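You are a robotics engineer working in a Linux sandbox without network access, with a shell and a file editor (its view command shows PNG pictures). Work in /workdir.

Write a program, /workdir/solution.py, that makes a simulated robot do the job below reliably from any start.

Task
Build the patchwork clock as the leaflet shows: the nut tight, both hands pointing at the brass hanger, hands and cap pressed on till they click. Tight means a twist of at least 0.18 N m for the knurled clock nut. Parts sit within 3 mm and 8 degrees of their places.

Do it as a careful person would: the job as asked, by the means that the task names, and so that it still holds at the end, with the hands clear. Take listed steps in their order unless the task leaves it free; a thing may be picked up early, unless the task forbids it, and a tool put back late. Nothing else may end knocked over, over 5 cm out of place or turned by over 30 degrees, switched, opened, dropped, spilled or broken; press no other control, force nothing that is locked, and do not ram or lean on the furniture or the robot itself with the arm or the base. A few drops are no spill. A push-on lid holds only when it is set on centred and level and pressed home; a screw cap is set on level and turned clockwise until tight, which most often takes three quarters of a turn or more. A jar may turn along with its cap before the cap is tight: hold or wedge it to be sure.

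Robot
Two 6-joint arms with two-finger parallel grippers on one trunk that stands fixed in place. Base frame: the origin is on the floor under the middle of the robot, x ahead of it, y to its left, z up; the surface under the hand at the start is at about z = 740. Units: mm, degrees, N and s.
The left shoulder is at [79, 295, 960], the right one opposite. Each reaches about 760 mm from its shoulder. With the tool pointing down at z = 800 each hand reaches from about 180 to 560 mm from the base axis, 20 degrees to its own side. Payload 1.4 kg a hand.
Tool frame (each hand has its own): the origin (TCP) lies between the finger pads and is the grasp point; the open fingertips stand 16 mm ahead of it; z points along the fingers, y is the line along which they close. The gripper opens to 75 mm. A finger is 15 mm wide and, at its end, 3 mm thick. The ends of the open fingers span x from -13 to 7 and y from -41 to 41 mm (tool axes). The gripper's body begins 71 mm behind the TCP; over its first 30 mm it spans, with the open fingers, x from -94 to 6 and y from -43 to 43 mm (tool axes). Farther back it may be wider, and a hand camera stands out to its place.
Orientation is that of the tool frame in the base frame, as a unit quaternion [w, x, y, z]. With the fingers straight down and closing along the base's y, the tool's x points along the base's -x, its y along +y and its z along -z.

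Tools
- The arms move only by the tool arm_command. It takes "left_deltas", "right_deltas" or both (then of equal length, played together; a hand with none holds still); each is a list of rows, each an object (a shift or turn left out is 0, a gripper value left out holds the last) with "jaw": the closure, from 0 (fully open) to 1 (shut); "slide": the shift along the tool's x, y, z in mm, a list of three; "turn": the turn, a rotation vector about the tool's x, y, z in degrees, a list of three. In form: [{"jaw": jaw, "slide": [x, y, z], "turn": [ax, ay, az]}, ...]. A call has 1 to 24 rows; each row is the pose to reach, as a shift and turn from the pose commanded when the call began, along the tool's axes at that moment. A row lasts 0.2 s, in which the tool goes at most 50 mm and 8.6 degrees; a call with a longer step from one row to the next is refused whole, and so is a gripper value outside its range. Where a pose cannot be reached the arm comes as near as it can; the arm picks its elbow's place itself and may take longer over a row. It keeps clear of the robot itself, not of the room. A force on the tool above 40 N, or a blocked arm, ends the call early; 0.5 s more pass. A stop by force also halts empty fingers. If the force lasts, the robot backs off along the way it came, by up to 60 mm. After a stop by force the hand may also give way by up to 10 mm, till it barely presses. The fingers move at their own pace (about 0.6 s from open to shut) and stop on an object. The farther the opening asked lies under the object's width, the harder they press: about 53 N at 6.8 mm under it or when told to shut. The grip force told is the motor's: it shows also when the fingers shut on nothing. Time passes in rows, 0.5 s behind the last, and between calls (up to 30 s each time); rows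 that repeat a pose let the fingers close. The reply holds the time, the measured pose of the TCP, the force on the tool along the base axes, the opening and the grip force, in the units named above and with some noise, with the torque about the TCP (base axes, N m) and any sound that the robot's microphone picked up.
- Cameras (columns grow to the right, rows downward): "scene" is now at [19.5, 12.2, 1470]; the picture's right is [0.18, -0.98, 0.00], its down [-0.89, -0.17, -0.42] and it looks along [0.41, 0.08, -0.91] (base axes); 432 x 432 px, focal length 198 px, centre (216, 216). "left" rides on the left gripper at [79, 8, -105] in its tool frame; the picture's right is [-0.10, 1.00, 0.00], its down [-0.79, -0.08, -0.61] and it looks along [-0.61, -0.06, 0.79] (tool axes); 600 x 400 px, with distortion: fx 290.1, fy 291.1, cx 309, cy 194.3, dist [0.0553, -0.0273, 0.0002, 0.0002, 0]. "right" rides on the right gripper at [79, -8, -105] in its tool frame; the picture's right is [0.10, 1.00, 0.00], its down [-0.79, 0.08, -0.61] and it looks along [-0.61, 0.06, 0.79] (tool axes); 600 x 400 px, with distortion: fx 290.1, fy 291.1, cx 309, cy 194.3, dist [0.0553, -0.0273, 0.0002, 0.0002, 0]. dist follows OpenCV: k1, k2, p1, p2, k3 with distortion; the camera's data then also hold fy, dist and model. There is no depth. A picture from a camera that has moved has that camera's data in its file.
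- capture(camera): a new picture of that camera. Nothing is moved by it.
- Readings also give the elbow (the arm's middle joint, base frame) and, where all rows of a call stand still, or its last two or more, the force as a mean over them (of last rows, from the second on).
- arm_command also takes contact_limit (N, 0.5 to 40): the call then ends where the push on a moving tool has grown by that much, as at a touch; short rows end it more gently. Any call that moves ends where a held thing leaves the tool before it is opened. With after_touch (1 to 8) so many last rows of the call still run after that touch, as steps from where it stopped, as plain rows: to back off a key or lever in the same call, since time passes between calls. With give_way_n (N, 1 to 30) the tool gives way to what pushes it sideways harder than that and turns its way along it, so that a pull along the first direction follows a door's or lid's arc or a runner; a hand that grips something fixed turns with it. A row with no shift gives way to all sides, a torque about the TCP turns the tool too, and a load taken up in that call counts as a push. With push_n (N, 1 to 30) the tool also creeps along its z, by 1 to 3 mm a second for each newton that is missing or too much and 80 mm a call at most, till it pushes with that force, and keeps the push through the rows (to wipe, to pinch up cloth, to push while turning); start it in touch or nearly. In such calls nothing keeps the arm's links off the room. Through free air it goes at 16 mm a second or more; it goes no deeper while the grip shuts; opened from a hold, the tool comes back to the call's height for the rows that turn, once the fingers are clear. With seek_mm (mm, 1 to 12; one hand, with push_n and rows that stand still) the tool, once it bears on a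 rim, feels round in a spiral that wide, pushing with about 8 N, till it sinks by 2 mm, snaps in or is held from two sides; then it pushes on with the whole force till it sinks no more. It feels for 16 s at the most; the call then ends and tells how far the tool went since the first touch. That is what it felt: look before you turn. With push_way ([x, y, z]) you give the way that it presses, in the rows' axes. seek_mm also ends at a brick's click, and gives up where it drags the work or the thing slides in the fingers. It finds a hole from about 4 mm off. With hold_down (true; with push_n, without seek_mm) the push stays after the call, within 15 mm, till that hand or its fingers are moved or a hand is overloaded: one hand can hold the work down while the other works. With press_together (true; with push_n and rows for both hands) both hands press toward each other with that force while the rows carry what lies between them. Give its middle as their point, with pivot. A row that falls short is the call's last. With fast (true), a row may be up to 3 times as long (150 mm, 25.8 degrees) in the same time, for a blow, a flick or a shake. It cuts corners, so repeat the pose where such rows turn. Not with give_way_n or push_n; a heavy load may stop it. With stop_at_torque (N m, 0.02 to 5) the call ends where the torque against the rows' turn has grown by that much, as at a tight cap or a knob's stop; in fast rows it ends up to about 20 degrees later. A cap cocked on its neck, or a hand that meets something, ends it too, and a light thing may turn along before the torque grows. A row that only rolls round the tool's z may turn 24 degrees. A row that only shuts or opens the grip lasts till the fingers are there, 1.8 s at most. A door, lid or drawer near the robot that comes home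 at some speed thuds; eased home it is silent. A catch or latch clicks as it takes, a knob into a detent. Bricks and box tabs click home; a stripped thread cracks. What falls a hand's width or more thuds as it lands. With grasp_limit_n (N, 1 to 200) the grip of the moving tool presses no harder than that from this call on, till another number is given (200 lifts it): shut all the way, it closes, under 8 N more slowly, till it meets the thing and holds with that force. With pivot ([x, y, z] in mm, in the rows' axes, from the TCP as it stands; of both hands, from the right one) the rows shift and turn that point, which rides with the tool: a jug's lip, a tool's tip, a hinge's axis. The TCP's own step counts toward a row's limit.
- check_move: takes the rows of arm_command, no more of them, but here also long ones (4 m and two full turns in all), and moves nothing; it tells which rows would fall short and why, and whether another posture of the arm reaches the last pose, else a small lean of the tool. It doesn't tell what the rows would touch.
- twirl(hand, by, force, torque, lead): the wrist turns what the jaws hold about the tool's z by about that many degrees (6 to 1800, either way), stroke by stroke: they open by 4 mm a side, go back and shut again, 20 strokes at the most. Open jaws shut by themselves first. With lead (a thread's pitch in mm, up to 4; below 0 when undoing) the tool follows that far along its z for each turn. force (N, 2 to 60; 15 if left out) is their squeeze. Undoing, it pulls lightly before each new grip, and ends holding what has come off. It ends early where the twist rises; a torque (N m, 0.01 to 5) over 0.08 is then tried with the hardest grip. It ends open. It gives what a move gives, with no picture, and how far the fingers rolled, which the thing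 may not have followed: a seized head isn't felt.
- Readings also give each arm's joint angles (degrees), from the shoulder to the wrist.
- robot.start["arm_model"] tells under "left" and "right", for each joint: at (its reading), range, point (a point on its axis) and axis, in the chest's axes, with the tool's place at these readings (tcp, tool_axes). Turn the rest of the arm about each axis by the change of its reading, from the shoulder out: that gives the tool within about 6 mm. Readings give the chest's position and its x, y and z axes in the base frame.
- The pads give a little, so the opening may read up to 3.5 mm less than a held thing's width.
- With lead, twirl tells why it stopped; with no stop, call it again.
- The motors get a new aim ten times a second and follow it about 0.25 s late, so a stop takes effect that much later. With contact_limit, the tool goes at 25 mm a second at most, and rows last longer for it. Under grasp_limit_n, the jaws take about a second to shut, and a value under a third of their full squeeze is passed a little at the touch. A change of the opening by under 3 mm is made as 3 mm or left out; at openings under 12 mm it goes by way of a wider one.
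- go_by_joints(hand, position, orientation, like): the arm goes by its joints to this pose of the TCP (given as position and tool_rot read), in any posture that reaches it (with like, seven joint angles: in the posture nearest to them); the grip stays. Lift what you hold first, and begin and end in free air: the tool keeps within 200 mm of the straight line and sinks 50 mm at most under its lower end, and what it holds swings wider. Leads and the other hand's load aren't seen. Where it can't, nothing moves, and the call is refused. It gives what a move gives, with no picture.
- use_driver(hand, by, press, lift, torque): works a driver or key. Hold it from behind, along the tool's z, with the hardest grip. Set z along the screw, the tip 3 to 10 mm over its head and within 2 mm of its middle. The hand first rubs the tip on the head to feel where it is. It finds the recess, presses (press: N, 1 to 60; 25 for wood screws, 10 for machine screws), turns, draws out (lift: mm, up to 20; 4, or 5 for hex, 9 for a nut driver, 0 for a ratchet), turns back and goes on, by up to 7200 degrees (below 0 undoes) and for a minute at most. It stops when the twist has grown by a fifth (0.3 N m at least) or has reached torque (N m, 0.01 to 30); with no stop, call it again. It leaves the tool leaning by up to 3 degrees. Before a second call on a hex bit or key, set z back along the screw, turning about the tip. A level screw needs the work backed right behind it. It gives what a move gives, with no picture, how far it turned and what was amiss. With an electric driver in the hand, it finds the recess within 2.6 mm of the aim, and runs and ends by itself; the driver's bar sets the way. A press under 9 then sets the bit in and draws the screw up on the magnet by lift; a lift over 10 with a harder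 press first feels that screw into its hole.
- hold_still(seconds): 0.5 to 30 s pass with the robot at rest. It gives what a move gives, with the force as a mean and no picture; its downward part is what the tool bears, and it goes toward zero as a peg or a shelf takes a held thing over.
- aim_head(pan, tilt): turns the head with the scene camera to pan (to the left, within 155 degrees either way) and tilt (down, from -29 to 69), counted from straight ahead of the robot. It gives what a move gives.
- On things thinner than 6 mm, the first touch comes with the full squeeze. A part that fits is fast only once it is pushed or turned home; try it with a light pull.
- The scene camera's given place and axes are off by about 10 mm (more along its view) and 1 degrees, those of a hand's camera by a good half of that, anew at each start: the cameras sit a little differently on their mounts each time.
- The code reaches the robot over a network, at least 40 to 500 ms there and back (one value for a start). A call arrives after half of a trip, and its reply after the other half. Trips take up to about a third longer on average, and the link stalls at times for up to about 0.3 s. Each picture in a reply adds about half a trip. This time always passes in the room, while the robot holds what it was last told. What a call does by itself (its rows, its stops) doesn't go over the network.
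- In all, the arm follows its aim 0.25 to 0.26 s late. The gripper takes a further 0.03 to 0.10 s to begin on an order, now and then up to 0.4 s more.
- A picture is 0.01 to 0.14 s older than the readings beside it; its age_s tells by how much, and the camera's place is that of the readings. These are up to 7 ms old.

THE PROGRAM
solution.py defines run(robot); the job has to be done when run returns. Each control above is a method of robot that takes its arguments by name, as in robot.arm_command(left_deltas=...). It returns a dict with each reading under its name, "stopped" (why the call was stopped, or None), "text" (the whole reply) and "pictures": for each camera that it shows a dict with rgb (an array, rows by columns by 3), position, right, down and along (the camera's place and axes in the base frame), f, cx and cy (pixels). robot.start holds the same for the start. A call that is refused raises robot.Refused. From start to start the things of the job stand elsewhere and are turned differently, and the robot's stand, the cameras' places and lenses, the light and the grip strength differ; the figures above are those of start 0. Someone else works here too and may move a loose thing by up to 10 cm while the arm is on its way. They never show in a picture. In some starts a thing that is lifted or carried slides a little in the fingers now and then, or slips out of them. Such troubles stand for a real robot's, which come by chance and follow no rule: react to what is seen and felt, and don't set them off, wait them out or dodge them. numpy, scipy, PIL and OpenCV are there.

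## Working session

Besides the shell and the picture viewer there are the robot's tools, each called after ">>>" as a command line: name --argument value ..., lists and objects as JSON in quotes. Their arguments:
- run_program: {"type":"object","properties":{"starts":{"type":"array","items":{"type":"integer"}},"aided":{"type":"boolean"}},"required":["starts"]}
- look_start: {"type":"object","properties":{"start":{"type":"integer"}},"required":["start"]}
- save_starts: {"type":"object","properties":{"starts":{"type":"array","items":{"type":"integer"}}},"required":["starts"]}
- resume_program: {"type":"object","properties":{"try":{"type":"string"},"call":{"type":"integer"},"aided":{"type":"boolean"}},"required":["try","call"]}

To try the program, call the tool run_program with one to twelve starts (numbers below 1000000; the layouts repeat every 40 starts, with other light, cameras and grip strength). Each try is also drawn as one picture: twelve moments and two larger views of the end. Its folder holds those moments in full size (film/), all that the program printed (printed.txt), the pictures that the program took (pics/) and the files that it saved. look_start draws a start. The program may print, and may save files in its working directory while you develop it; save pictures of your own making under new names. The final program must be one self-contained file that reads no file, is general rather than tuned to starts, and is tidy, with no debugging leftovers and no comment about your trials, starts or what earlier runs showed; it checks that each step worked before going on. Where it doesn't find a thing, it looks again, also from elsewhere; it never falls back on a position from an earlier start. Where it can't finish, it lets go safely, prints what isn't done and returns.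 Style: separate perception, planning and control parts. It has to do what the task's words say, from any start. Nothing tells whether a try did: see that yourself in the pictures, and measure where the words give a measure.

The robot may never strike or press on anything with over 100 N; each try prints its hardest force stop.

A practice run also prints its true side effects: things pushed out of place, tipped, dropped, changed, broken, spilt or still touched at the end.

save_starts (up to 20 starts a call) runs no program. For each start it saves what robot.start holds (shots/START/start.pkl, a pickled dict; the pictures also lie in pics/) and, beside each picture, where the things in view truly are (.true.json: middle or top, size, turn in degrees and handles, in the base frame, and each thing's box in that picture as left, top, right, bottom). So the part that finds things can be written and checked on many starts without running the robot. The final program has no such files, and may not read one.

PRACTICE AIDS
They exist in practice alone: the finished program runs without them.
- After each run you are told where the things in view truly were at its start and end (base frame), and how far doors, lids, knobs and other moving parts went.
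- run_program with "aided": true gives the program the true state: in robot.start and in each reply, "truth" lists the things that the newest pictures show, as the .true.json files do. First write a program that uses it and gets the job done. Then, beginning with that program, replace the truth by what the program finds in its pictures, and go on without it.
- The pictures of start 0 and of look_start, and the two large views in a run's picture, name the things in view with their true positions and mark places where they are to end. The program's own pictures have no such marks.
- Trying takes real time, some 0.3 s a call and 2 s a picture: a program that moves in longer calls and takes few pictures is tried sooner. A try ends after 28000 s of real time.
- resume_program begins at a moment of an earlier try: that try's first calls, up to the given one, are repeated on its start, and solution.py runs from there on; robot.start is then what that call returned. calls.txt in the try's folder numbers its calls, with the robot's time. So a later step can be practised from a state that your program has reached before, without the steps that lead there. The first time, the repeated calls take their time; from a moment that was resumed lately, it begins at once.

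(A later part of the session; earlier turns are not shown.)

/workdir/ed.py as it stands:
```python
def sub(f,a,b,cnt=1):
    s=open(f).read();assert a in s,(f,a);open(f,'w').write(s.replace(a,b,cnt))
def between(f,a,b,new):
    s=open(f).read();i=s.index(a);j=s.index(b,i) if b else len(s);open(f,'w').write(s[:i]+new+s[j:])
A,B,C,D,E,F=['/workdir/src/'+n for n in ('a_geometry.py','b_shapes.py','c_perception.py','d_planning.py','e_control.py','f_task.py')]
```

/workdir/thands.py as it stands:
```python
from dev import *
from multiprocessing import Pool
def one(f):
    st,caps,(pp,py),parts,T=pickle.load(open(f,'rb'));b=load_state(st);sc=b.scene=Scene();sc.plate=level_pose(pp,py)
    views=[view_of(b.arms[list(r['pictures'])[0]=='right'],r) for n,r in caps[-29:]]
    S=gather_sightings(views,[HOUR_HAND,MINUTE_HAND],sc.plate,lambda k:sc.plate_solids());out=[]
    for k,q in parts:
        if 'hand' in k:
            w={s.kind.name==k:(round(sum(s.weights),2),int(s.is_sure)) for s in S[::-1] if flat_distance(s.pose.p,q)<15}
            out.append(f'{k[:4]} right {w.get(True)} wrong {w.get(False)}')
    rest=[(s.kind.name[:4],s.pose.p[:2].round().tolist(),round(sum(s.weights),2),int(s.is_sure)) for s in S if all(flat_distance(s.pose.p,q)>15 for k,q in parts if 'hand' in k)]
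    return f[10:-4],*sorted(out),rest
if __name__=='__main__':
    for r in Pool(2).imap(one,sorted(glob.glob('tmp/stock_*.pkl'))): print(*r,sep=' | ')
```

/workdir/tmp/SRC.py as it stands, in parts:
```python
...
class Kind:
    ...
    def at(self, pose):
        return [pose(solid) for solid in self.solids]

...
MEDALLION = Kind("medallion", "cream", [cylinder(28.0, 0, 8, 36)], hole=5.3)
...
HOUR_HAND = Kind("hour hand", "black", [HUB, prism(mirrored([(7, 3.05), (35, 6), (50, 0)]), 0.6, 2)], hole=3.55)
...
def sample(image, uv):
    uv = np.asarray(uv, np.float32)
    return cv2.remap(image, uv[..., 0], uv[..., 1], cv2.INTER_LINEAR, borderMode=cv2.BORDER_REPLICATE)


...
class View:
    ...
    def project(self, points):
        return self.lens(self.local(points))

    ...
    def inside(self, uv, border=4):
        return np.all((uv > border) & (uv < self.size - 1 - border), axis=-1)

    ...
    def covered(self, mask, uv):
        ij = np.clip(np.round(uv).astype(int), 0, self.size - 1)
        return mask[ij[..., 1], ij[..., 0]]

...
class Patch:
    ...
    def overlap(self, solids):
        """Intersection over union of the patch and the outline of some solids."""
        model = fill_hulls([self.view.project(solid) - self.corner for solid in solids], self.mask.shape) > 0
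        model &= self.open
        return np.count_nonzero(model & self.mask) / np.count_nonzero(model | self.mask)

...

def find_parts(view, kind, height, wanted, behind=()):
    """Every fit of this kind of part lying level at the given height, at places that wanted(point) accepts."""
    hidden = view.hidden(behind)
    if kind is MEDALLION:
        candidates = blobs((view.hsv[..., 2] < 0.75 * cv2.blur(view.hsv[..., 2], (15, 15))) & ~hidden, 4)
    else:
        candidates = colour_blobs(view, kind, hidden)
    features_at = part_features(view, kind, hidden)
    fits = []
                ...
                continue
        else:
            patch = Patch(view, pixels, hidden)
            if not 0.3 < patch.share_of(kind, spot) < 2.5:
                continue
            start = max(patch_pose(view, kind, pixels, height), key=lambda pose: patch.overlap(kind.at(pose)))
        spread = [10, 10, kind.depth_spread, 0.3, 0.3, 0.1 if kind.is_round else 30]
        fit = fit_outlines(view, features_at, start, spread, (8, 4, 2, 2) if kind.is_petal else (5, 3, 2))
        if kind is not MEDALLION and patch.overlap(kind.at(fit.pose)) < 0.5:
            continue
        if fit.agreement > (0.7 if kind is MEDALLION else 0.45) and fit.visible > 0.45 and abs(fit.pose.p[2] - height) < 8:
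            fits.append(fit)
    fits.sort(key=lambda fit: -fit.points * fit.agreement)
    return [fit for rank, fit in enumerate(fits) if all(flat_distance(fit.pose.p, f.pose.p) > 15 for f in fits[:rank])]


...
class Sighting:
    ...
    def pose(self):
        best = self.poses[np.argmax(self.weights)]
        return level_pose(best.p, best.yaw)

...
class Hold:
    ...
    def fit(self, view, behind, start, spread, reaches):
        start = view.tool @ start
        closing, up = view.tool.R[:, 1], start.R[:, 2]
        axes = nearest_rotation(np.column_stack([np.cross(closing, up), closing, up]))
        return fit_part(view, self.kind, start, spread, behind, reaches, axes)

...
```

```bash
cd /workdir && cat src/e_control.py; cat harness.py hooks.py main_770.py
```

```text
# ======================================================================== control


class Trouble(Exception):
    """A step did not go as planned."""


class Stopped(Trouble):
    """The robot ended a move early."""


class Moved(Trouble):
    """A loose part is not where it was seen."""


class Arm:
    """One arm, driven joint by joint so that friction and springiness can be made up for."""

    FRICTION = np.array([0.4, 0.33, 0.33, 0.65, 0.7, 0.62])     # degrees by which an unloaded joint trails its command
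    LINK_MASSES = np.array([1.0, 1.0, 1.2])                     # kg: upper arm, forearm and hand
    STIFFNESS = np.array([80.0, 80, 80, 10, 10, 10])            # N m per radian
    LEAST_STEP = np.array([0.55, 0.7, 0.8, 0.65, 0.6, 0.6])     # the least by which each is sure to break loose
    YIELD = 0.2                                                 # mm for each N that the readings sink beyond the fingers
    PLAY = 0.12                                                 # degrees lost between a motor and its link
    BASE, SHOULDER, PITCH = TRIMMERS = [0, 1, 3]                # the joints that make the fine moves

    def __init__(self, robot, side):
        self.robot, self.side, self.kin = robot, side, Kinematics(side)
        self.sounds = ""
        self.note(robot.start)
        picture = robot.start["pictures"][side]
        axes = nearest_rotation(np.column_stack([picture["right"], picture["down"], picture["along"]]))
        self.mount = self.kin.as_read(self.reading).inverse() @ Pose(picture["position"], axes)
        self.white = table_colour(picture["rgb"])
        self.command = self.reading.copy()
        self.in_step = False                                    # whether self.command is known to be the robot's
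        self.way = np.zeros(6)                                  # the way each joint was last driven
        self.bias = np.zeros(6)                                 # command less reading where a joint is slack
        self.lag = np.zeros(6)                                  # how much more than its friction it trails in a move
        self.step_lag = np.full(6, -0.05)                       # and in a short step

    def note(self, reply):
        """Takes the readings of a reply; the joint angles are refined by the finer reading of the tool's pose."""
        side, kin = self.side, self.kin
        q = kin.joints_from_reading(reply[side + "_joint angles"])
        error = kin.as_read(q).step_to(Pose(reply[side + "_position"], from_quaternion(reply[side + "_tool_rot"])))
        weight = np.repeat([10.0, 20.0], 3)
        rows = np.vstack([kin.jacobian(q) * weight[:, None], 25 * np.eye(6)])
        self.reading = q + np.linalg.lstsq(rows, np.r_[error * weight, np.zeros(6)], rcond=None)[0]
        self.opening = float(np.clip(reply[side + "_grip_width"], 0, FULL_OPENING))
        self.force = np.array(reply.get(side + "_mean force", reply[side + "_wrist_force"]))
        self.torque = np.array(reply[side + "_ft_torque"])
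        self.sounds += reply.get("text", "")

    @property
    def q(self):
        return self.reading + self.kin.offsets

    @property
    def tool(self):
        return self.kin.forward(self.q)

    @property
    def slack(self):
        """The command under which no joint pushes either way."""
        return self.reading + self.bias

    @property
    def twist_felt(self):
        """The clockwise twist (N m) beyond the last joint's friction: the lesser of two ways to reckon it."""
        spring = np.radians(self.command - self.slack)[5] * self.STIFFNESS[5]
        return min(spring, self.torque[2]) - np.radians(self.FRICTION[5]) * self.STIFFNESS[5]

    def friction(self, q=None):
        """Degrees by which each joint trails its command; the shoulder and the elbow the more, the more they bear."""
        tool, points, axes = self.kin.chain(self.q if q is None else q)
        middles = (points[[1, 2, 4]] + [points[2], points[3], tool.p]) / 2
        moments = [self.LINK_MASSES[j - 1:] @ np.cross(axes[j], middles[j - 1:] - points[j])[:, 2] for j in (1, 2)]
        return self.FRICTION + np.r_[0, 0.0012 * np.abs(moments), 0, 0, 0]

    def look(self):
        reply = self.robot.capture(camera=self.side)
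        self.sounds += reply["text"]
        return View(reply["pictures"][self.side], self.reading, self.tool, self.mount, self.opening, self.white)

    @staticmethod
    def row(change):
        return {"slide": change.p.tolist(), "turn": to_rotvec(change.R).tolist()}

    def rows_through(self, commands):
        """The commands, with as many between them as keep each row within the robot's limits."""
        kin, rows = self.kin, [self.command]
        for command in np.clip(commands, kin.low - [0, 0, 6, 1, 1, 1], kin.high + 1):
            for count in itertools.count(int((abs(command - rows[-1]) / [8, 8, 8, 6, 6, 8]).max()) + 1):
                between = np.linspace(rows[-1], command, count + 1)
                poses = [kin.forward(q) for q in between]
                steps = np.array([a.step_to(b) for a, b in zip(poses, poses[1:])]).reshape(-1, 2, 3)
                if (np.linalg.norm(steps, axis=2) < [43, 7.7]).all():
                    break
            rows += list(between[1:])
        return rows[1:]

    def send(self, commands, jaw=None, **options):
        """Plays joint commands as rows of tool poses."""
        while len(commands):
            commands, origin = self.rows_through(commands), self.kin.as_read(self.command).inverse()
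            rows, commands = commands[:24], commands[24:]
            deltas = [self.row(origin @ self.kin.as_read(row)) for row in rows]
            if jaw is not None:
                deltas[0]["jaw"] = float(jaw)
            try:
                reply = self.robot.arm_command(**{self.side + "_deltas": deltas}, **options)
            except self.robot.Refused as refusal:
                raise Trouble(f"a move of the {self.side} arm was refused: {refusal}")
            self.note(reply)
            self.command = rows[-1]
            if reply["stopped"]:
                self.command, self.way, self.in_step = self.slack, np.zeros(6), False
                raise Stopped(f"the {self.side} arm stopped: {reply['stopped']}")
            if "out of reach" in reply["text"]:
                self.get_in_step()
            if "leant on" in reply["text"]:
                raise Trouble(f"the {self.side} arm has touched something")

    def can_reach(self, tools, opening):
        """Asks the robot whether its body leaves the way clear to these poses, coming from farther out."""
        origin = self.kin.as_read(self.command).inverse()
        way = [Pose([340, tools[0].p[1], 900], tools[0].R), *tools]
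        rows = [self.row(origin @ self.kin.as_read(self.kin.inverse(tool) - self.kin.offsets)) for tool in way]
        rows[0]["jaw"] = 1 - opening / FULL_OPENING
        return "robot's body" not in self.robot.check_move(**{self.side + "_deltas": rows})["text"]

    def get_in_step(self):
        """Gives the arm an absolute command for where it stands, so that its command is known again."""
        self.command, self.way = np.clip(self.slack, self.kin.low + 1, self.kin.high - 1), np.zeros(6)
        pose = self.kin.as_read(self.command)
        try:
            self.note(self.robot.go_by_joints(hand=self.side, position=pose.p.tolist(), orientation=to_quaternion(pose.R),
                                              like=self.kin.reading_from_joints(self.command)))
            self.in_step = True
        except self.robot.Refused:
            self.in_step = False

    def lead(self, path):
        """Commands, a row for each joint waypoint, that lead each joint by its friction and the wrist by a row."""
        at, commands = self.reading, []
        first = command = np.clip(self.command, self.slack - self.friction(), self.slack + self.friction())
        for q in path:
            goal = q - self.kin.offsets
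            moves = abs(goal - at) > 0.08
            self.way = np.where(moves, np.sign(goal - at), self.way)
            at = np.where(moves, goal, at)
            command = np.where(moves, goal + self.bias + self.way * (self.friction(q) + self.lag), command)
            commands.append(command)
        commands = np.array([first] + commands)
        commands[:-1, 3:] = commands[1:, 3:]
        return list(commands)

    def learn(self, lag, error, gain):
        """Shares the error of each driven joint out between its bias and its lag."""
        self.bias[:] = np.clip(self.bias + gain / 2 * error, -0.5, 0.5)
        lag[:] = np.clip(lag + gain / 2 * self.way * error, -0.35, 0.35)

    def follow(self, path, rest=3, jaw=None, learning=True):
        before, commands = self.reading, self.lead(path)
        self.send(commands + commands[-1:] * rest, jaw)
        if rest >= 3 and learning:
            error = np.clip(self.command - self.slack - self.way * (self.friction() + self.lag), -0.4, 0.4)
            self.learn(self.lag, error * ((self.reading - before) * self.way > 0.5), 0.3)

    def line(self, goal, step=5.0, free=True):
        """Takes the tool straight to a pose, by so many millimetres a row; free: whether it is sure to touch nothing."""
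        start = self.tool
        change = start.step_to(goal)
        turns = self.kin.nearest(goal, FINGERTIP) - self.q
        count = int(max(np.linalg.norm(change[:3]), 4 * abs(turns[:5]).max(), abs(turns[5])) / step) + 1
        self.follow([self.kin.nearest(start.nudged(change * share), FINGERTIP)
                     for share in np.linspace(0, 1, count + 1)[1:]], learning=free)

    def relax(self):
        self.send([self.slack] * 2)
        self.way = np.zeros(6)

    def rise(self, height, rest=3):
        """Lets go of any push and goes straight up, gently at first."""
        start = self.tool
        heights = [h for h in (1, 2.5, 5, 8) if h < height] + list(np.arange(12, height, 7)) + [height]
        path = [self.kin.nearest(start.raised(h), FINGERTIP) for h in heights]
        self.relax()
        self.follow(path, rest)

    def step(self, turns, ways):
        """Turns joints a little, each arriving the given way, if need be after backing off. The rest stay slack."""
        slack, goal, friction = self.slack, self.reading + turns, self.friction()
        run_up = np.maximum(self.LEAST_STEP - turns * ways, 0)
        backs = (run_up > 0) & (ways != 0)
        backs[self.SHOULDER] &= ways[self.SHOULDER] > 0
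        away = slack - backs * ways * (np.maximum(run_up, self.LEAST_STEP) + friction + self.lag)
        there = slack + turns + ways * (friction + self.step_lag)
        self.send([away] * (2 if backs.any() else 1) + [there] * 4 + [slack + turns])
        self.way = ways
        self.learn(self.step_lag, np.clip(goal - self.reading, -0.3, 0.3) * abs(ways), 0.4)

    def trims(self, point, place):
        """The turns of the trimming joints that take a point on the tool to a place, and the shift by each degree."""
        here, turns = self.tool(point), np.zeros(6)
        rates = self.kin.jacobian(self.q, here)[:3]
        turns[self.TRIMMERS] = np.linalg.solve(rates[:, self.TRIMMERS], place - here)
        return turns, rates

    def misses(self, point, place):
        """For each joint, its share in how far a point on the tool would miss a place if the shoulder lowered it."""
        turns, rates = self.trims(point, place)
        lowering = rates[:, self.SHOULDER] / rates[2, self.SHOULDER]
        return abs(turns) * np.linalg.norm(rates - np.outer(lowering, rates[2]), axis=0)

    def poise(self, point, place, gaps, tolerance, retreat=UP):
        """Hovers so that the shoulder alone will land a point of the tool on a place.

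        gaps: the least and the greatest height over it; retreat: the way in which there is room to back off.
        """
        learnt = self.bias.copy(), self.step_lag.copy()
        for leeway in [0] * 5 + [0.3, 0.3, 0.6, 1, 1.5, 1.5]:
            turns, rates = self.trims(point, place)
            drop = -rates[2, self.SHOULDER]
            gap, ways = turns[self.SHOULDER] * drop, np.zeros(6)
            if gaps[0] - leeway <= gap and min(gap, self.tool(point)[2] - place[2]) <= gaps[1] + leeway:
                ways = np.where(np.asarray(retreat) @ rates > 0, -1.0, 1.0)
                ways *= self.misses(point, place) > tolerance + leeway
                if not ways.any():
                    return
            else:
                turns[self.SHOULDER] -= np.mean(gaps) / drop
                ways[self.SHOULDER] = np.sign(turns[self.SHOULDER])
            self.step(turns * abs(ways), ways)
        self.bias, self.step_lag = learnt
        raise Trouble(f"something is in the way of the {self.side} hand")

    def sink(self, point, height):
        """Lowers a point on the tool to a height, or against what stops it, by the shoulder alone."""
        here, start = self.tool(point), self.slack
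        self.way = np.eye(6)[self.SHOULDER]
        start += self.way * (self.friction() + self.lag)
        goal = start + self.way * (height - here[2]) / self.kin.jacobian(self.q, here)[2, self.SHOULDER]
        self.send(list(np.linspace(start, goal, int(abs(height - here[2]) / 3) + 2)) + [goal] * 2)

    def wind_up(self, point, force, torque=(0, 0, 0), q=None):
        """By how much each joint's command must lead for a point on the tool to push (N) and twist (N m) so hard."""
        q = self.q if q is None else q
        J = self.kin.jacobian(q, self.kin.forward(q)(point))
        return np.degrees((np.degrees(J[:3].T @ force) / 1000 + J[3:].T @ torque) / self.STIFFNESS)

    def ease_to(self, goal, rows=3):
        self.send(list(np.linspace(self.command, goal, rows + 1)[1:]) + [goal] * 2)

    def drag(self, point, shift, pull):
        """Slides a point of the tool over what it rests on, pressing lightly, against a friction of so many N."""
        turns, _ = self.trims(point, self.tool(point) + shift)
        self.way = np.sign(turns)
        self.way[self.SHOULDER] = -1 if turns[self.SHOULDER] < -0.15 else 1
        turns[[self.BASE, self.PITCH]] += self.PLAY * self.way[[self.BASE, self.PITCH]]
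        resting = self.slack + self.wind_up(point, -2.0 * UP)
        eased = resting - self.friction() * np.eye(6)[self.SHOULDER]
        goal = (resting + turns + self.wind_up(point, pull * unit(shift))
                + self.way * (self.friction() + self.lag))
        self.send([eased] + list(np.linspace(eased, goal, 4)) + [goal] * 2)

    def wiggle(self, point, push):
        """Presses a point of the tool down and sways it round, so that what has caught in a mouth slides in."""
        self.way = np.eye(6)[self.SHOULDER]
        pressing = self.slack + self.wind_up(point, -push * UP) + self.way * self.friction()
        sways = np.array([self.wind_up(point, 2.0 * rot_z(angle)[:, 0]) for angle in range(0, 480, 60)])
        driven = [self.BASE, self.PITCH]
        sways[:, driven] *= 1 + self.FRICTION[driven] / abs(sways[:, driven]).max(0)
        self.send([(self.command + pressing) / 2, pressing, *(pressing + sways), pressing, pressing])

    def press(self, point, force, torque=(0, 0, 0), rows=3):
        spring = self.wind_up(point, force, torque)
        self.way = np.sign(spring) * (abs(spring) > 0.3)
        self.ease_to(self.slack + spring + np.clip(spring, -0.5, 0.5) * [0, 1, 1, 0, 0, 0], rows)

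    def let_up(self, point):
        """Takes a hard push off gradually."""
        self.press(point, -3 * UP, rows=6)

    def push_along(self, path, point, push, **options):
        """Follows joint waypoints while a point on the tool pushes down with so many N."""
        commands = [command + self.wind_up(point, -push * UP, q=q)
                    for command, q in zip(self.lead(path), [self.q] + path)]
        self.send(commands + commands[-1:] * 2, **options)

    def wipe(self, point, shift, push):
        """Presses a point of the tool down and draws it along a straight line."""
        self.press(point, -push * UP)
        self.push_along([self.kin.nearest(self.tool.shifted(shift * share), point) for share in np.linspace(0, 1, 19)[1:]],
                        point, push)

    def twist(self, point, angle, push=0.0, end=None, **options):
        """Turns the tool about the upright through a point on it, which pushes down; end: the pose to arrive in."""
        end = end or self.tool.swung(point, angle)
        self.push_along([self.kin.nearest(end.swung(point, -left), point)
                         for left in np.linspace(angle, 0, int(abs(angle) / 7) + 2)[1:]], point, push, **options)

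    def open(self, opening):
        self.send([self.command] * 2, 1 - min(opening, FULL_OPENING) / FULL_OPENING)

    def squeeze(self, force):
        self.send([self.command] * 4, 1, grasp_limit_n=force)


# ======================================================================== DEV HARNESS
import pickle, io, base64, time, functools, traceback, re, os, zlib
np.set_printoptions(precision=2, suppress=True, linewidth=220)
LOGF = None
def log(*a):
    global LOGF
    if LOGF is None: LOGF = open('log.txt', 'w')
    print(f'[{SPY.n} {SPY.clock:.0f}s]', *a, file=LOGF); LOGF.flush()
class Spy:
    def __init__(s, robot, n=0):
        s.truth = []; s.limit = globals().get('LIMIT', 1300)
        s.robot, s.start, s.Refused, s.n, s.pics, s.clock = robot, robot.start, robot.Refused, n, 0, 0
        s.f = open('replies.pkl', 'wb'); s.keep(('start', {}, robot.start)); s.last = robot.start
    def keep(s, item):
        name, kw, r = item
        r = dict(r); r['pictures'] = {c: {**p, 'rgb': cv2.imencode('.png', p['rgb'], [cv2.IMWRITE_PNG_COMPRESSION, 1])[1]} for c, p in r.get('pictures', {}).items()}
        pickle.dump((s.n, name, kw, r), s.f); s.f.flush()
    def __getattr__(s, name):
        f = getattr(s.robot, name)
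        def call(**kw):
            if s.n > s.limit: raise RuntimeError('call limit')
            try: r = f(**kw)
            except s.Refused as e:
                log('REFUSED', name, e); raise
            s.n += 1; s.clock = r.get('clock', s.clock); s.keep((name, kw, r)); s.last = r
            if r.get('truth'): s.truth = r['truth']
            extra = [l for l in r['text'].splitlines() if not re.match(r'^(clock|left_|right_|chest|head pan|stops so far|pictures?\b|\w+ joints allow)', l.strip()) and l.strip()]
            if name != 'capture' and (extra or r['stopped']): log('  TEXT', name, r['stopped'], ' | '.join(extra)[:400])
            return r
        return call
def _shared():
    d = {}
    for i, k in enumerate(KINDS):
        d['K%d' % i] = k
        for j, g in enumerate(GRIPS[k]): d['G%d_%d' % (i, j)] = g
        for j, g in enumerate(PINCHES[k]): d['P%d_%d' % (i, j)] = g
    for i, s in enumerate(PETAL_SEATS): d['S%d' % i] = s
    for k, s in globals().get('SEATS', {}).items():
        for j, t in enumerate(s):
            if not k.is_petal: d['T%s%d' % (k.name, j)] = t
    return d
def dump_state(b):
    ids = {id(v): k for k, v in _shared().items() if k[0] not in 'GP'}; ids[id(SPY)] = 'robot'
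    for k, v in globals().items():
        if isinstance(v, type) and v.__module__ == Pose.__module__: ids[id(v)] = 'C' + k
    class P(pickle.Pickler):
        def persistent_id(s, o): return ids.get(id(o))
    f = io.BytesIO(); P(f, 2).dump(b); return f.getvalue()
def load_state(data, robot=None):
    d = _shared(); d['robot'] = robot
    class U(pickle.Unpickler):
        def persistent_load(s, k): return globals()[k[1:]] if k[0] == 'C' else d.get(k, GRIPS[PETALS[0]][0])
    b = U(io.BytesIO(data)).load()
    for k, v in vars(Scene()).items(): vars(b.scene).setdefault(k, v)
    vars(b).setdefault('in_doubt', False)
    if b.scene.spread.shape[1] == 2: b.scene.spread = np.c_[b.scene.spread[2:], np.full(len(b.scene.spread[2:]), 740.)]
    for a in b.arms: vars(a.kin).setdefault('foot', Pose())
    return b
def checkpoint(b, tag=''):
    open('state_%d.pkl' % SPY.n, 'wb').write(dump_state(b)); log('CHECKPOINT', SPY.n, tag)
def wrap_(owner, name, before=None, after=None):
    g = globals(); f = g.get(name) if owner is None else getattr(g.get(owner), name, None)
    if f is None: return
    @functools.wraps(f)
    def w(*a, **k):
        c = before(*a, **k) if before else None
        try: r = f(*a, **k)
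        except Trouble as e:
            if not getattr(e, 'told', 0): e.told = 1; log('TROUBLE in', name, e)
            raise
        if after: after(r, c, *a, **k)
        return r
    if owner is None: g[name] = w
    else: setattr(g[owner], name, w)
def pz(p): return f'{p.p} rv{to_rotvec(p.R)}'
def fz(f): return f'ag {f.agreement:.2f} n {f.points} vis {f.visible:.2f}'
def install():
    for line in HOOKS: line()
HOOKS = []
def hooks():
    def rel(b): return b.scene.plate.inverse() @ b.hold.where
    def on_seat(b):
        r = rel(b)
        if b.hold.kind.is_petal: r = min(PETAL_SEATS, key=lambda s: np.linalg.norm(s.p - r.p)).inverse() @ r
        return pz(r)
    def true_rel(b):
        T = getattr(SPY, 'truth', None) or []
        P = [t for t in T if 'plate' in t['name']]
        if not P: return ''
        y = P[0]['yaw'] + 90; P = level_pose([*(np.array(P[0]['centre'][:2]) - 15 * rot_z(y)[:2, 0]), 764], y)
        t = min(T, key=lambda t: np.linalg.norm(np.array(t['centre']) - b.hold.where.p) + 99 * (b.hold.kind.name.split()[0] not in t['name']))
        r = P.inverse() @ level_pose(np.array(t['centre']) - UP * t['size'][2] / 2, t['yaw'] + 90)
        if b.hold.kind.is_hand: r = r @ Pose([-(b.hold.kind.radius - 9) / 2, 0, 0])
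        if b.hold.kind.is_petal: r = min(PETAL_SEATS, key=lambda s: np.linalg.norm(s.p - r.p)).inverse() @ r
        return f'TRUE {r.p.round(1)} {r.yaw:.0f} tilt {t["tilt"]}'
    wrap_('Builder', 'take_stock', None, lambda r, c, b: (log('offsets', [a.kin.offsets for a in b.arms], 'plate', b.scene.plate.p, b.scene.plate.yaw), [log(' part', p.kind.name, p.pose.p, round(p.pose.yaw)) for p in b.scene.loose]))
    wrap_(None, 'plan_carry', lambda *a, **k: (checkpoint(B, 'plan ' + (a[2][0].kind.name if a[2] else '-')), time.process_time())[1],
          lambda r, c, *a, **k: log('PLAN', r and (r.part.kind.name, r.start.arm.side, 'lean', r.start.grip.lean, 'exact', r.start.grip.exact, 'cramp %.0f' % r.start.cramp, 'from', r.part.pose.p, 'to', r.end.pose.p, 'seat' if r.seat else 'RELAY', 'q', r.start.q.round(), r.end.q.round()), '%.1fs' % (time.process_time() - c)))
    wrap_('Builder', 'sight_part', lambda b, arm, part: part.pose, lambda r, c, b, arm, part: log(' sight', c.step_to(r)))
    wrap_('Hold', 'measure', None, lambda r, c, h, v, *a, **k: log('  hold', pz(h.tool_for(Pose()).inverse().inverse() @ h.grip.tool.inverse()), 'ag %.2f' % h.agreement, 'w', h.arm.opening))
    wrap_('Builder', 'sight_plate', lambda b, *a, **k: b.scene.plate, lambda r, c, b, *a, **k: log('  plate', c.step_to(b.scene.plate), *((on_seat(b), true_rel(b)) if b.hold and not b.hold.kind.is_petal else ())))
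    wrap_('Builder', 'observe', None, lambda r, c, b, *a, **k: log(' on seat', on_seat(b), true_rel(b)))
    wrap_('Arm', 'can_reach', None, lambda r, c, *a, **k: log('  can_reach', r))
    wrap_('Arm', 'step', lambda a, t, w: a.reading.copy(), lambda r, c, a, t, w: log('   step', *[f'J{j+1}{"+" if w[j] > 0 else "-"} want {t[j]:.2f} got {a.reading[j] - c[j]:.2f} (bias {a.bias[j]:.2f} lag {a.step_lag[j]:.2f})' for j in np.flatnonzero(w)], 'others %.2f' % abs((a.reading - c)[w == 0]).max()))
    wrap_('Arm', 'poise', lambda *a: SPY.n, lambda r, c, a, p, place, *x: log('  poised in', SPY.n - c, a.misses(p, place)[[0, 3]], 'gap %.1f' % (a.tool(p)[2] - place[2])))
    wrap_('Search', 'next_stroke', None, lambda r, c, s, o, h, *a: log(' STROKE from', o, 'to', s.end[:2], 'handy', h[:2]))
    wrap_('Arm', 'drag', lambda a, *x: a.reading.copy(), lambda r, c, a, p, sh, f: log('   drag pull %.1f' % f, 'moved', a.reading - c))
    wrap_('Arm', 'line', None, lambda r, c, a, goal, *x, **k: log('   line miss', goal.step_to(a.tool), 'F', a.force))
    wrap_('Arm', 'sink', None, lambda r, c, a, p, h, *x, **k: log('  sink left %.2f' % (a.tool(p)[2] - h), B.hold and on_seat(B)))
    wrap_('Arm', 'squeeze', None, lambda r, c, a, f: log(' squeeze', a.opening))
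    wrap_('Builder', 'travel', None, lambda r, c, b, a, goal, *x, **k: log('  travel miss', a.side, goal.step_to(a.tool)))
    for n in ('pick', 'set_down', 'fit_petal', 'thread_on', 'release', 'fit_on_shaft', 'free_hands', 'search', 'inspect', 'review_plate', 'sweep', 'slide_plate', 'pull_in', 'uncover', 'look_around', 'set_hand', 'tighten', 'press_on'):
        wrap_('Builder', n, lambda b, *a, n=n, **k: (log(n.upper()), n.startswith('fit') and checkpoint(b, n)), None)
    wrap_(None, 'find_strays', None, lambda r, c, v, k, *a: log(' STRAYS', k.name, [(p.p, round(p.tilt), round(p.yaw)) for p in r]))
    wrap_('Builder', 'carry')
    wrap_(None, 'plan_pull', None, lambda r, c, s, a, p: log('PULL', p.kind.name, p.pose.p, r and (r[0].side, r[0].kin.inverse(r[1]).round(), r[2].round())))
    wrap_('Arm', 'wipe', lambda a, p, *x: a.tool(p), lambda r, c, a, p, *x: log('WIPED from', c, 'to', a.tool(p), 'F', a.force))
    wrap_('Builder', 'feel_for', lambda b, s, p, m, d, n: log('FEEL', b.hold.kind.name, 'mouth z %.1f depth %.1f' % (m[2], d)), lambda r, c, b, s, p, m, *x: log('FELT', r, b.scene.plate.inverse()(b.hold.where(p)) - m, true_rel(b)))
    wrap_('Arm', 'wiggle', lambda a, p, f: a.tool(p), lambda r, c, a, p, f: log('   wiggle moved', B.scene.plate.R.T @ (a.tool(p) - c), 'F', a.force))
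    wrap_('Arm', 'get_in_step', None, lambda r, c, a: log('   in step', a.side))
    wrap_('Builder', 'lower', None, lambda r, c, b, **k: log('LOWERED', on_seat(b), true_rel(b)))
    wrap_('Hold', 'correct_height', None, lambda r, c, h, e: log('  corrected %.2f' % e))
    wrap_('Arm', 'press', None, lambda r, c, a, p, f, *x, **k: log('PRESS', f[2], 'F', a.force, 'at', B.scene.plate.inverse()(a.tool(p)), 'lead %.0f' % (a.kin.forward(a.command).p - a.kin.forward(a.reading).p)[2], 'w', a.opening))
    wrap_('Builder', 'tighten', lambda b: checkpoint(b, 'tighten'))
    wrap_('Builder', 'press_on', lambda b, k: checkpoint(b, 'press_on ' + k.name))
    wrap_('Builder', 'snug_up', None, lambda r, c, b, a, m: log('SNUG', r, '%.2f' % a.twist_felt))
    wrap_('Builder', 'calibrate', None, lambda r, c, b, v: log('CALIBRATE', r))
    wrap_('Arm', 'twist', None, lambda r, c, a, p, ang, push=0, **k: push and log('TWIST', ang, push, 'J6 defl %.2f' % (a.command - a.slack)[5], 'T', a.torque, 'F', a.force, 'w', a.opening, 'at', B.scene.plate.inverse()(a.tool(p))))
    wrap_('Builder', 'grip_on_shaft', None, lambda r, c, b, st, f: log('GRIP', b.scene.plate.inverse()(st.arm.tool(r)), 'yaw %.1f' % b.scene.plate.yaw, tr('plate', 'd clock nut')))
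    wrap_('Builder', 'shows_seated', None, lambda r, c, b, s, kind, *a, **k: log(' SEATED', kind.name, r, len(s), b.scene.skews.get(kind, '')))
    wrap_(None, 'fit_part', None, lambda r, c, v, kind, start, *a, **k: log('    fit', kind.name, fz(r), (start.inverse() @ r.pose).p, to_rotvec(start.R.T @ r.pose.R)))
    wrap_(None, 'fit_plate', None, lambda r, c, *a, **k: log('    fit plate', fz(r)) if B.scene.loose or B.scene.built else None)
HOOKS.append(hooks)
_run = run
def run(robot):
    global SPY, B, STATE
    _, STATE_N, STATE = min(STATES, key=lambda s: abs(s[0] - robot.start.get('clock', 0))) if STATES and robot.start.get('clock', 1) > 0.5 else (0, 0, None)
    SPY = Spy(robot, STATE_N); install(); t = time.process_time()
    try:
        if STATE:
            B = load_state(zlib.decompress(base64.b64decode(STATE)), SPY)
            log('RESUMED', robot.start.get('clock'))
        else:
            B = Builder(SPY)
        main(B)
    except Exception:
        log(traceback.format_exc()); print(traceback.format_exc()[-200:])
    try: checkpoint(B, 'end')
    except Exception as e: print('no checkpoint', e)
    print('calls', SPY.n, 'clock', SPY.clock, 'cpu %.0f' % (time.process_time() - t))
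def tr(*names): return [(t['centre'], t['yaw'], t['tilt']) for n in names for t in getattr(SPY, 'truth', []) if n in t['name']]
LIMIT = 770
def main(b):
    try:
        if not STATE: b.take_stock()
        b.build()
    except Trouble as e: print('stopping:', e)
    b.withdraw()
    print(b.report()[:60], b.scene.skews and {k.name[:4]: round(v, 1) for k, v in b.scene.skews.items()})
    if b.scene.plate is not None:
        b.look_around(b.scene.level_plate.p, 2)
        b.withdraw()
```

```bash
cd /workdir && cp -r src src_050 && python - <<'EOF'
from ed import *
sub(C,'''def find_parts(view, kind, height, wanted, behind=()):''','''def is_other_hand(view, kind, pose, hidden):
    """Whether the picture shows, just past the hour hand's length, that a clock hand is not of this kind."""
    uv = view.project(pose([[[x, y, 2] for x in range(55, 66, 2)] for y in (-9, -1.5, 0, 1.5, 9)]))
    if not kind.is_hand or not view.inside(uv).all() or view.covered(hidden, uv).any():
        return False
    value = sample(view.hsv[..., 2], uv).mean(1)
    blade, beside = value[1:-1].min(), value[[0, -1]]
    return blade < 0.6 * beside.min() if kind is HOUR_HAND else blade > 0.75 * beside.max()


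def find_parts(view, kind, height, wanted, behind=()):''')
sub(C,'''        if kind is not MEDALLION and patch.overlap(kind.at(fit.pose)) < 0.5:
            continue''','''        if kind is not MEDALLION and patch.overlap(kind.at(fit.pose)) < 0.5 or is_other_hand(view, kind, fit.pose, hidden):
            continue''')
EOF
time python thands.py; cat t29.py; ls runs | tail -20; df -h /workdir | tail -1
```

```text
037_start1 | hour right (np.float64(1.08), 1) wrong (np.float64(0.19), 0) | minu right (np.float64(1.01), 0) wrong (np.float64(0.24), 0) | [('minu', [160.0, -167.0], np.float64(0.14), 0), ('minu', [690.0, -152.0], np.float64(0.04), 0)]
037_start10 | hour right (np.float64(1.55), 1) wrong (np.float64(0.04), 0) | minu right (np.float64(0.56), 0) wrong (np.float64(0.2), 0) | [('hour', [678.0, -103.0], np.float64(0.18), 0), ('hour', [671.0, -133.0], np.float64(0.18), 0), ('hour', [258.0, -139.0], np.float64(0.08), 0), ('hour', [337.0, -48.0], np.float64(0.05), 0)]
037_start11 | hour right (np.float64(2.03), 1) wrong (np.float64(0.15), 0) | minu right (np.float64(2.78), 1) wrong (np.float64(0.55), 1) | [('hour', [664.0, -52.0], np.float64(0.19), 0), ('hour', [662.0, -14.0], np.float64(0.12), 0), ('minu', [663.0, -51.0], np.float64(0.08), 0), ('hour', [295.0, -51.0], np.float64(0.07), 0), ('hour', [660.0, -538.0], np.float64(0.07), 0), ('hour', [671.0, 42.0], np.float64(0.06), 0), ('minu', [855.0, -47.0], np.float64(0.06), 0)]
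037_start12 | hour right (np.float64(2.32), 1) wrong (np.float64(0.14), 0) | minu right (np.float64(0.72), 0) wrong (np.float64(0.59), 1) | [('hour', [777.0, -2.0], np.float64(0.08), 0), ('hour', [774.0, 37.0], np.float64(0.07), 0), ('minu', [369.0, -226.0], np.float64(0.05), 0)]
037_start15 | hour right (np.float64(1.3), 1) wrong None | minu right (np.float64(1.93), 1) wrong (np.float64(0.62), 1) | [('hour', [465.0, 272.0], np.float64(0.17), 0), ('hour', [540.0, 127.0], np.float64(0.1), 0), ('hour', [833.0, 31.0], np.float64(0.04), 0)]
037_start2 | hour right (np.float64(1.29), 1) wrong None | minu right (np.float64(2.82), 1) wrong None | [('hour', [387.0, 400.0], np.float64(0.16), 0), ('hour', [692.0, -113.0], np.float64(0.14), 0), ('hour', [242.0, -78.0], np.float64(0.09), 0), ('hour', [721.0, -88.0], np.float64(0.08), 0), ('hour', [610.0, -233.0], np.float64(0.07), 0), ('hour', [693.0, -34.0], np.float64(0.06), 0)]
037_start3 | hour right (np.float64(2.31), 1) wrong (np.float64(0.18), 0) | minu right (np.float64(1.03), 1) wrong (np.float64(0.41), 0) | [('hour', [567.0, 335.0], np.float64(0.42), 0), ('hour', [740.0, 49.0], np.float64(0.05), 0)]
037_start4 | hour right (np.float64(1.87), 1) wrong None | minu right (np.float64(1.67), 1) wrong (np.float64(0.47), 0) | [('hour', [698.0, -36.0], np.float64(0.36), 0), ('hour', [724.0, -20.0], np.float64(0.13), 0), ('minu', [696.0, -44.0], np.float64(0.11), 0), ('hour', [275.0, 341.0], np.float64(0.07), 0), ('hour', [693.0, -7.0], np.float64(0.06), 0)]
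037_start5 | hour right (np.float64(2.21), 1) wrong (np.float64(0.1), 0) | minu right (np.float64(1.1), 1) wrong (np.float64(0.14), 0) | [('hour', [650.0, 237.0], np.float64(0.37), 0), ('hour', [374.0, -120.0], np.float64(0.12), 0), ('hour', [240.0, 56.0], np.float64(0.11), 0), ('hour', [411.0, -134.0], np.float64(0.1), 0), ('hour', [776.0, -81.0], np.float64(0.06), 0), ('hour', [634.0, -84.0], np.float64(0.06), 0), ('minu', [243.0, -224.0], np.float64(0.04), 0)]
037_start7 | hour right (np.float64(1.12), 1) wrong (np.float64(0.19), 0) | minu right (np.float64(1.53), 1) wrong (np.float64(0.33), 0) | [('hour', [648.0, 58.0], np.float64(0.15), 0), ('hour', [202.0, 91.0], np.float64(0.07), 0)]
037_start8 | hour right (np.float64(2.52), 1) wrong None | minu right (np.float64(0.51), 0) wrong (np.float64(0.21), 0) | [('hour', [736.0, -11.0], np.float64(0.24), 0), ('hour', [287.0, 242.0], np.float64(0.13), 0), ('hour', [358.0, -126.0], np.float64(0.1), 0), ('hour', [321.0, -117.0], np.float64(0.09), 0), ('hour', [760.0, 60.0], np.float64(0.09), 0), ('hour', [482.0, 341.0], np.float64(0.09), 0), ('hour', [252.0, -81.0], np.float64(0.08), 0), ('hour', [739.0, 69.0], np.float64(0.07), 0), ('hour', [533.0, 245.0], np.float64(0.06), 0), ('hour', [734.0, 29.0], np.float64(0.06), 0), ('minu', [486.0, 174.0], np.float64(0.04), 0), ('minu', [482.0, 341.0], np.float64(0.04), 0), ('minu', [453.0, 20.0], np.float64(0.03), 0)]
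037_start9 | hour right (np.float64(1.6), 1) wrong (np.float64(0.42), 0) | minu right (np.float64(0.98), 0) wrong (np.float64(0.3), 0) | [('minu', [358.0, -86.0], np.float64(0.04), 0)]
038_start0 | hour right (np.float64(3.23), 1) wrong (np.float64(0.13), 0) | minu right (np.float64(1.58), 1) wrong (np.float64(0.21), 0) | [('hour', [343.0, 298.0], np.float64(0.23), 0), ('hour', [329.0, -279.0], np.float64(0.1), 0), ('hour', [558.0, 470.0], np.float64(0.09), 0), ('hour', [246.0, 44.0], np.float64(0.05), 0)]
038_start13 | hour right (np.float64(3.07), 1) wrong (np.float64(0.14), 0) | minu right (np.float64(3.02), 1) wrong (np.float64(0.17), 0) | [('hour', [660.0, 47.0], np.float64(0.24), 0), ('minu', [150.0, -60.0], np.float64(0.08), 0), ('hour', [661.0, -495.0], np.float64(0.08), 0), ('hour', [662.0, 82.0], np.float64(0.07), 0), ('hour', [481.0, 289.0], np.float64(0.05), 0)]
038_start14 | hour right (np.float64(3.33), 1) wrong (np.float64(0.41), 0) | minu right (np.float64(2.99), 1) wrong None | [('hour', [475.0, 321.0], np.float64(0.42), 0), ('hour', [236.0, 405.0], np.float64(0.06), 0), ('minu', [236.0, 404.0], np.float64(0.05), 0)]
038_start15 | hour right (np.float64(3.65), 1) wrong (np.float64(0.32), 0) | minu right (np.float64(3.96), 1) wrong (np.float64(0.55), 1) | [('hour', [597.0, -485.0], np.float64(0.08), 0)]
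038_start16 | hour right (np.float64(0.79), 1) wrong None | minu right (np.float64(2.06), 1) wrong None | [('hour', [687.0, -137.0], np.float64(0.14), 0), ('hour', [681.0, -48.0], np.float64(0.14), 0), ('hour', [216.0, -0.0], np.float64(0.11), 0), ('minu', [687.0, -137.0], np.float64(0.1), 0), ('minu', [666.0, -488.0], np.float64(0.09), 0), ('hour', [721.0, -119.0], np.float64(0.08), 0), ('hour', [679.0, -84.0], np.float64(0.06), 0)]
038_start17 | hour right (np.float64(2.69), 1) wrong (np.float64(0.16), 0) | minu right (np.float64(1.36), 1) wrong None | [('hour', [390.0, 323.0], np.float64(0.41), 0), ('hour', [393.0, 221.0], np.float64(0.16), 0), ('hour', [418.0, -97.0], np.float64(0.08), 0)]
038_start18 | hour right (np.float64(1.32), 1) wrong (np.float64(0.17), 0) | minu right (np.float64(1.06), 1) wrong (np.float64(0.34), 0) | [('hour', [179.0, -50.0], np.float64(0.12), 0), ('hour', [646.0, -233.0], np.float64(0.11), 0), ('minu', [157.0, 22.0], np.float64(0.07), 0), ('minu', [179.0, -50.0], np.float64(0.06), 0), ('hour', [256.0, -636.0], np.float64(0.05), 0), ('minu', [256.0, -636.0], np.float64(0.04), 0)]
038_start19 | hour right (np.float64(2.42), 1) wrong (np.float64(0.16), 0) | minu right (np.float64(2.42), 1) wrong None | [('hour', [778.0, 103.0], np.float64(0.22), 0), ('hour', [390.0, 332.0], np.float64(0.21), 0), ('hour', [648.0, 480.0], np.float64(0.19), 0), ('minu', [654.0, 476.0], np.float64(0.06), 0), ('hour', [529.0, 59.0], np.float64(0.06), 0), ('hour', [347.0, 243.0], np.float64(0.04), 0)]
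038_start2 | hour right (np.float64(0.79), 1) wrong None | minu right (np.float64(2.82), 1) wrong (np.float64(0.36), 0) | [('minu', [157.0, -1.0], np.float64(0.14), 0), ('hour', [619.0, -242.0], np.float64(0.12), 0), ('hour', [386.0, 400.0], np.float64(0.1), 0), ('minu', [157.0, 115.0], np.float64(0.09), 0), ('minu', [146.0, -146.0], np.float64(0.08), 0), ('hour', [146.0, -146.0], np.float64(0.08), 0), ('hour', [686.0, -21.0], np.float64(0.08), 0), ('minu', [155.0, -40.0], np.float64(0.08), 0), ('hour', [464.0, -550.0], np.float64(0.08), 0), ('hour', [695.0, -92.0], np.float64(0.06), 0), ('minu', [429.0, -200.0], np.float64(0.05), 0)]
038_start4 | hour right (np.float64(1.74), 1) wrong None | minu right (np.float64(1.62), 1) wrong (np.float64(0.42), 0) | [('hour', [690.0, -43.0], np.float64(0.32), 0), ('hour', [723.0, -22.0], np.float64(0.13), 0), ('hour', [692.0, -7.0], np.float64(0.07), 0), ('minu', [690.0, -43.0], np.float64(0.07), 0), ('hour', [275.0, 342.0], np.float64(0.07), 0)]
038_start5 | hour right (np.float64(2.26), 1) wrong (np.float64(0.06), 0) | minu right (np.float64(1.16), 1) wrong (np.float64(0.17), 0) | [('hour', [652.0, 241.0], np.float64(0.29), 0), ('hour', [410.0, -133.0], np.float64(0.14), 0), ('hour', [310.0, -388.0], np.float64(0.07), 0), ('hour', [632.0, -85.0], np.float64(0.05), 0)]
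038_start6 | hour right (np.float64(1.19), 1) wrong (np.float64(0.17), 0) | minu right (np.float64(2.35), 1) wrong (np.float64(0.23), 0) | [('hour', [360.0, 270.0], np.float64(0.26), 0)]
from dev import *
run='050_start29';R=replies(run);b=state(run,checkpoints(run)[0]);arm=b.arms[1]
K=[k for k in KINDS if k.is_hand]
ims=[]
for n,r in R.items():
    if n<100 and r['name']=='capture' and 'right' in r['pictures']:
        v=view_of(arm,r);u=v.project(np.array([201,-307,743.]))
        if not v.inside(u): continue
        print(n,u,'hidden',v.covered(v.hidden(),u),'platform',v.covered(v.platform,u),[(k.name,f.pose.p,round(f.agreement,2),round(f.visible,2)) for k in K for f in find_parts(v,k,TABLE_HEIGHT,lambda p:flat_distance(p,[201,-307])<60)])
        im=v.raw[...,::-1].copy();im[v.hidden()]=im[v.hidden()]//2+np.array([0,0,100],np.uint8);m=colour_mask(v,K[0],v.hidden());im[m]=(0,255,0)
        cv2.circle(im,tuple(u.astype(int)),30,(255,0,0));ims.append(im)
mont(ims,3,'tmp/a.png')
046_start93
046_start95
046_start98
046_start99
047_start82
048_start82
049_start20
049_start21
049_start22
049_start23
049_start24
049_start25
049_start26
049_start27
049_start28
049_start29
049_start30
049_start31
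050_start26
050_start29
/dev/vda        252G   23G   59G  29% /
real	1m23.648s
user	2m41.729s
sys	0m0.924s
```

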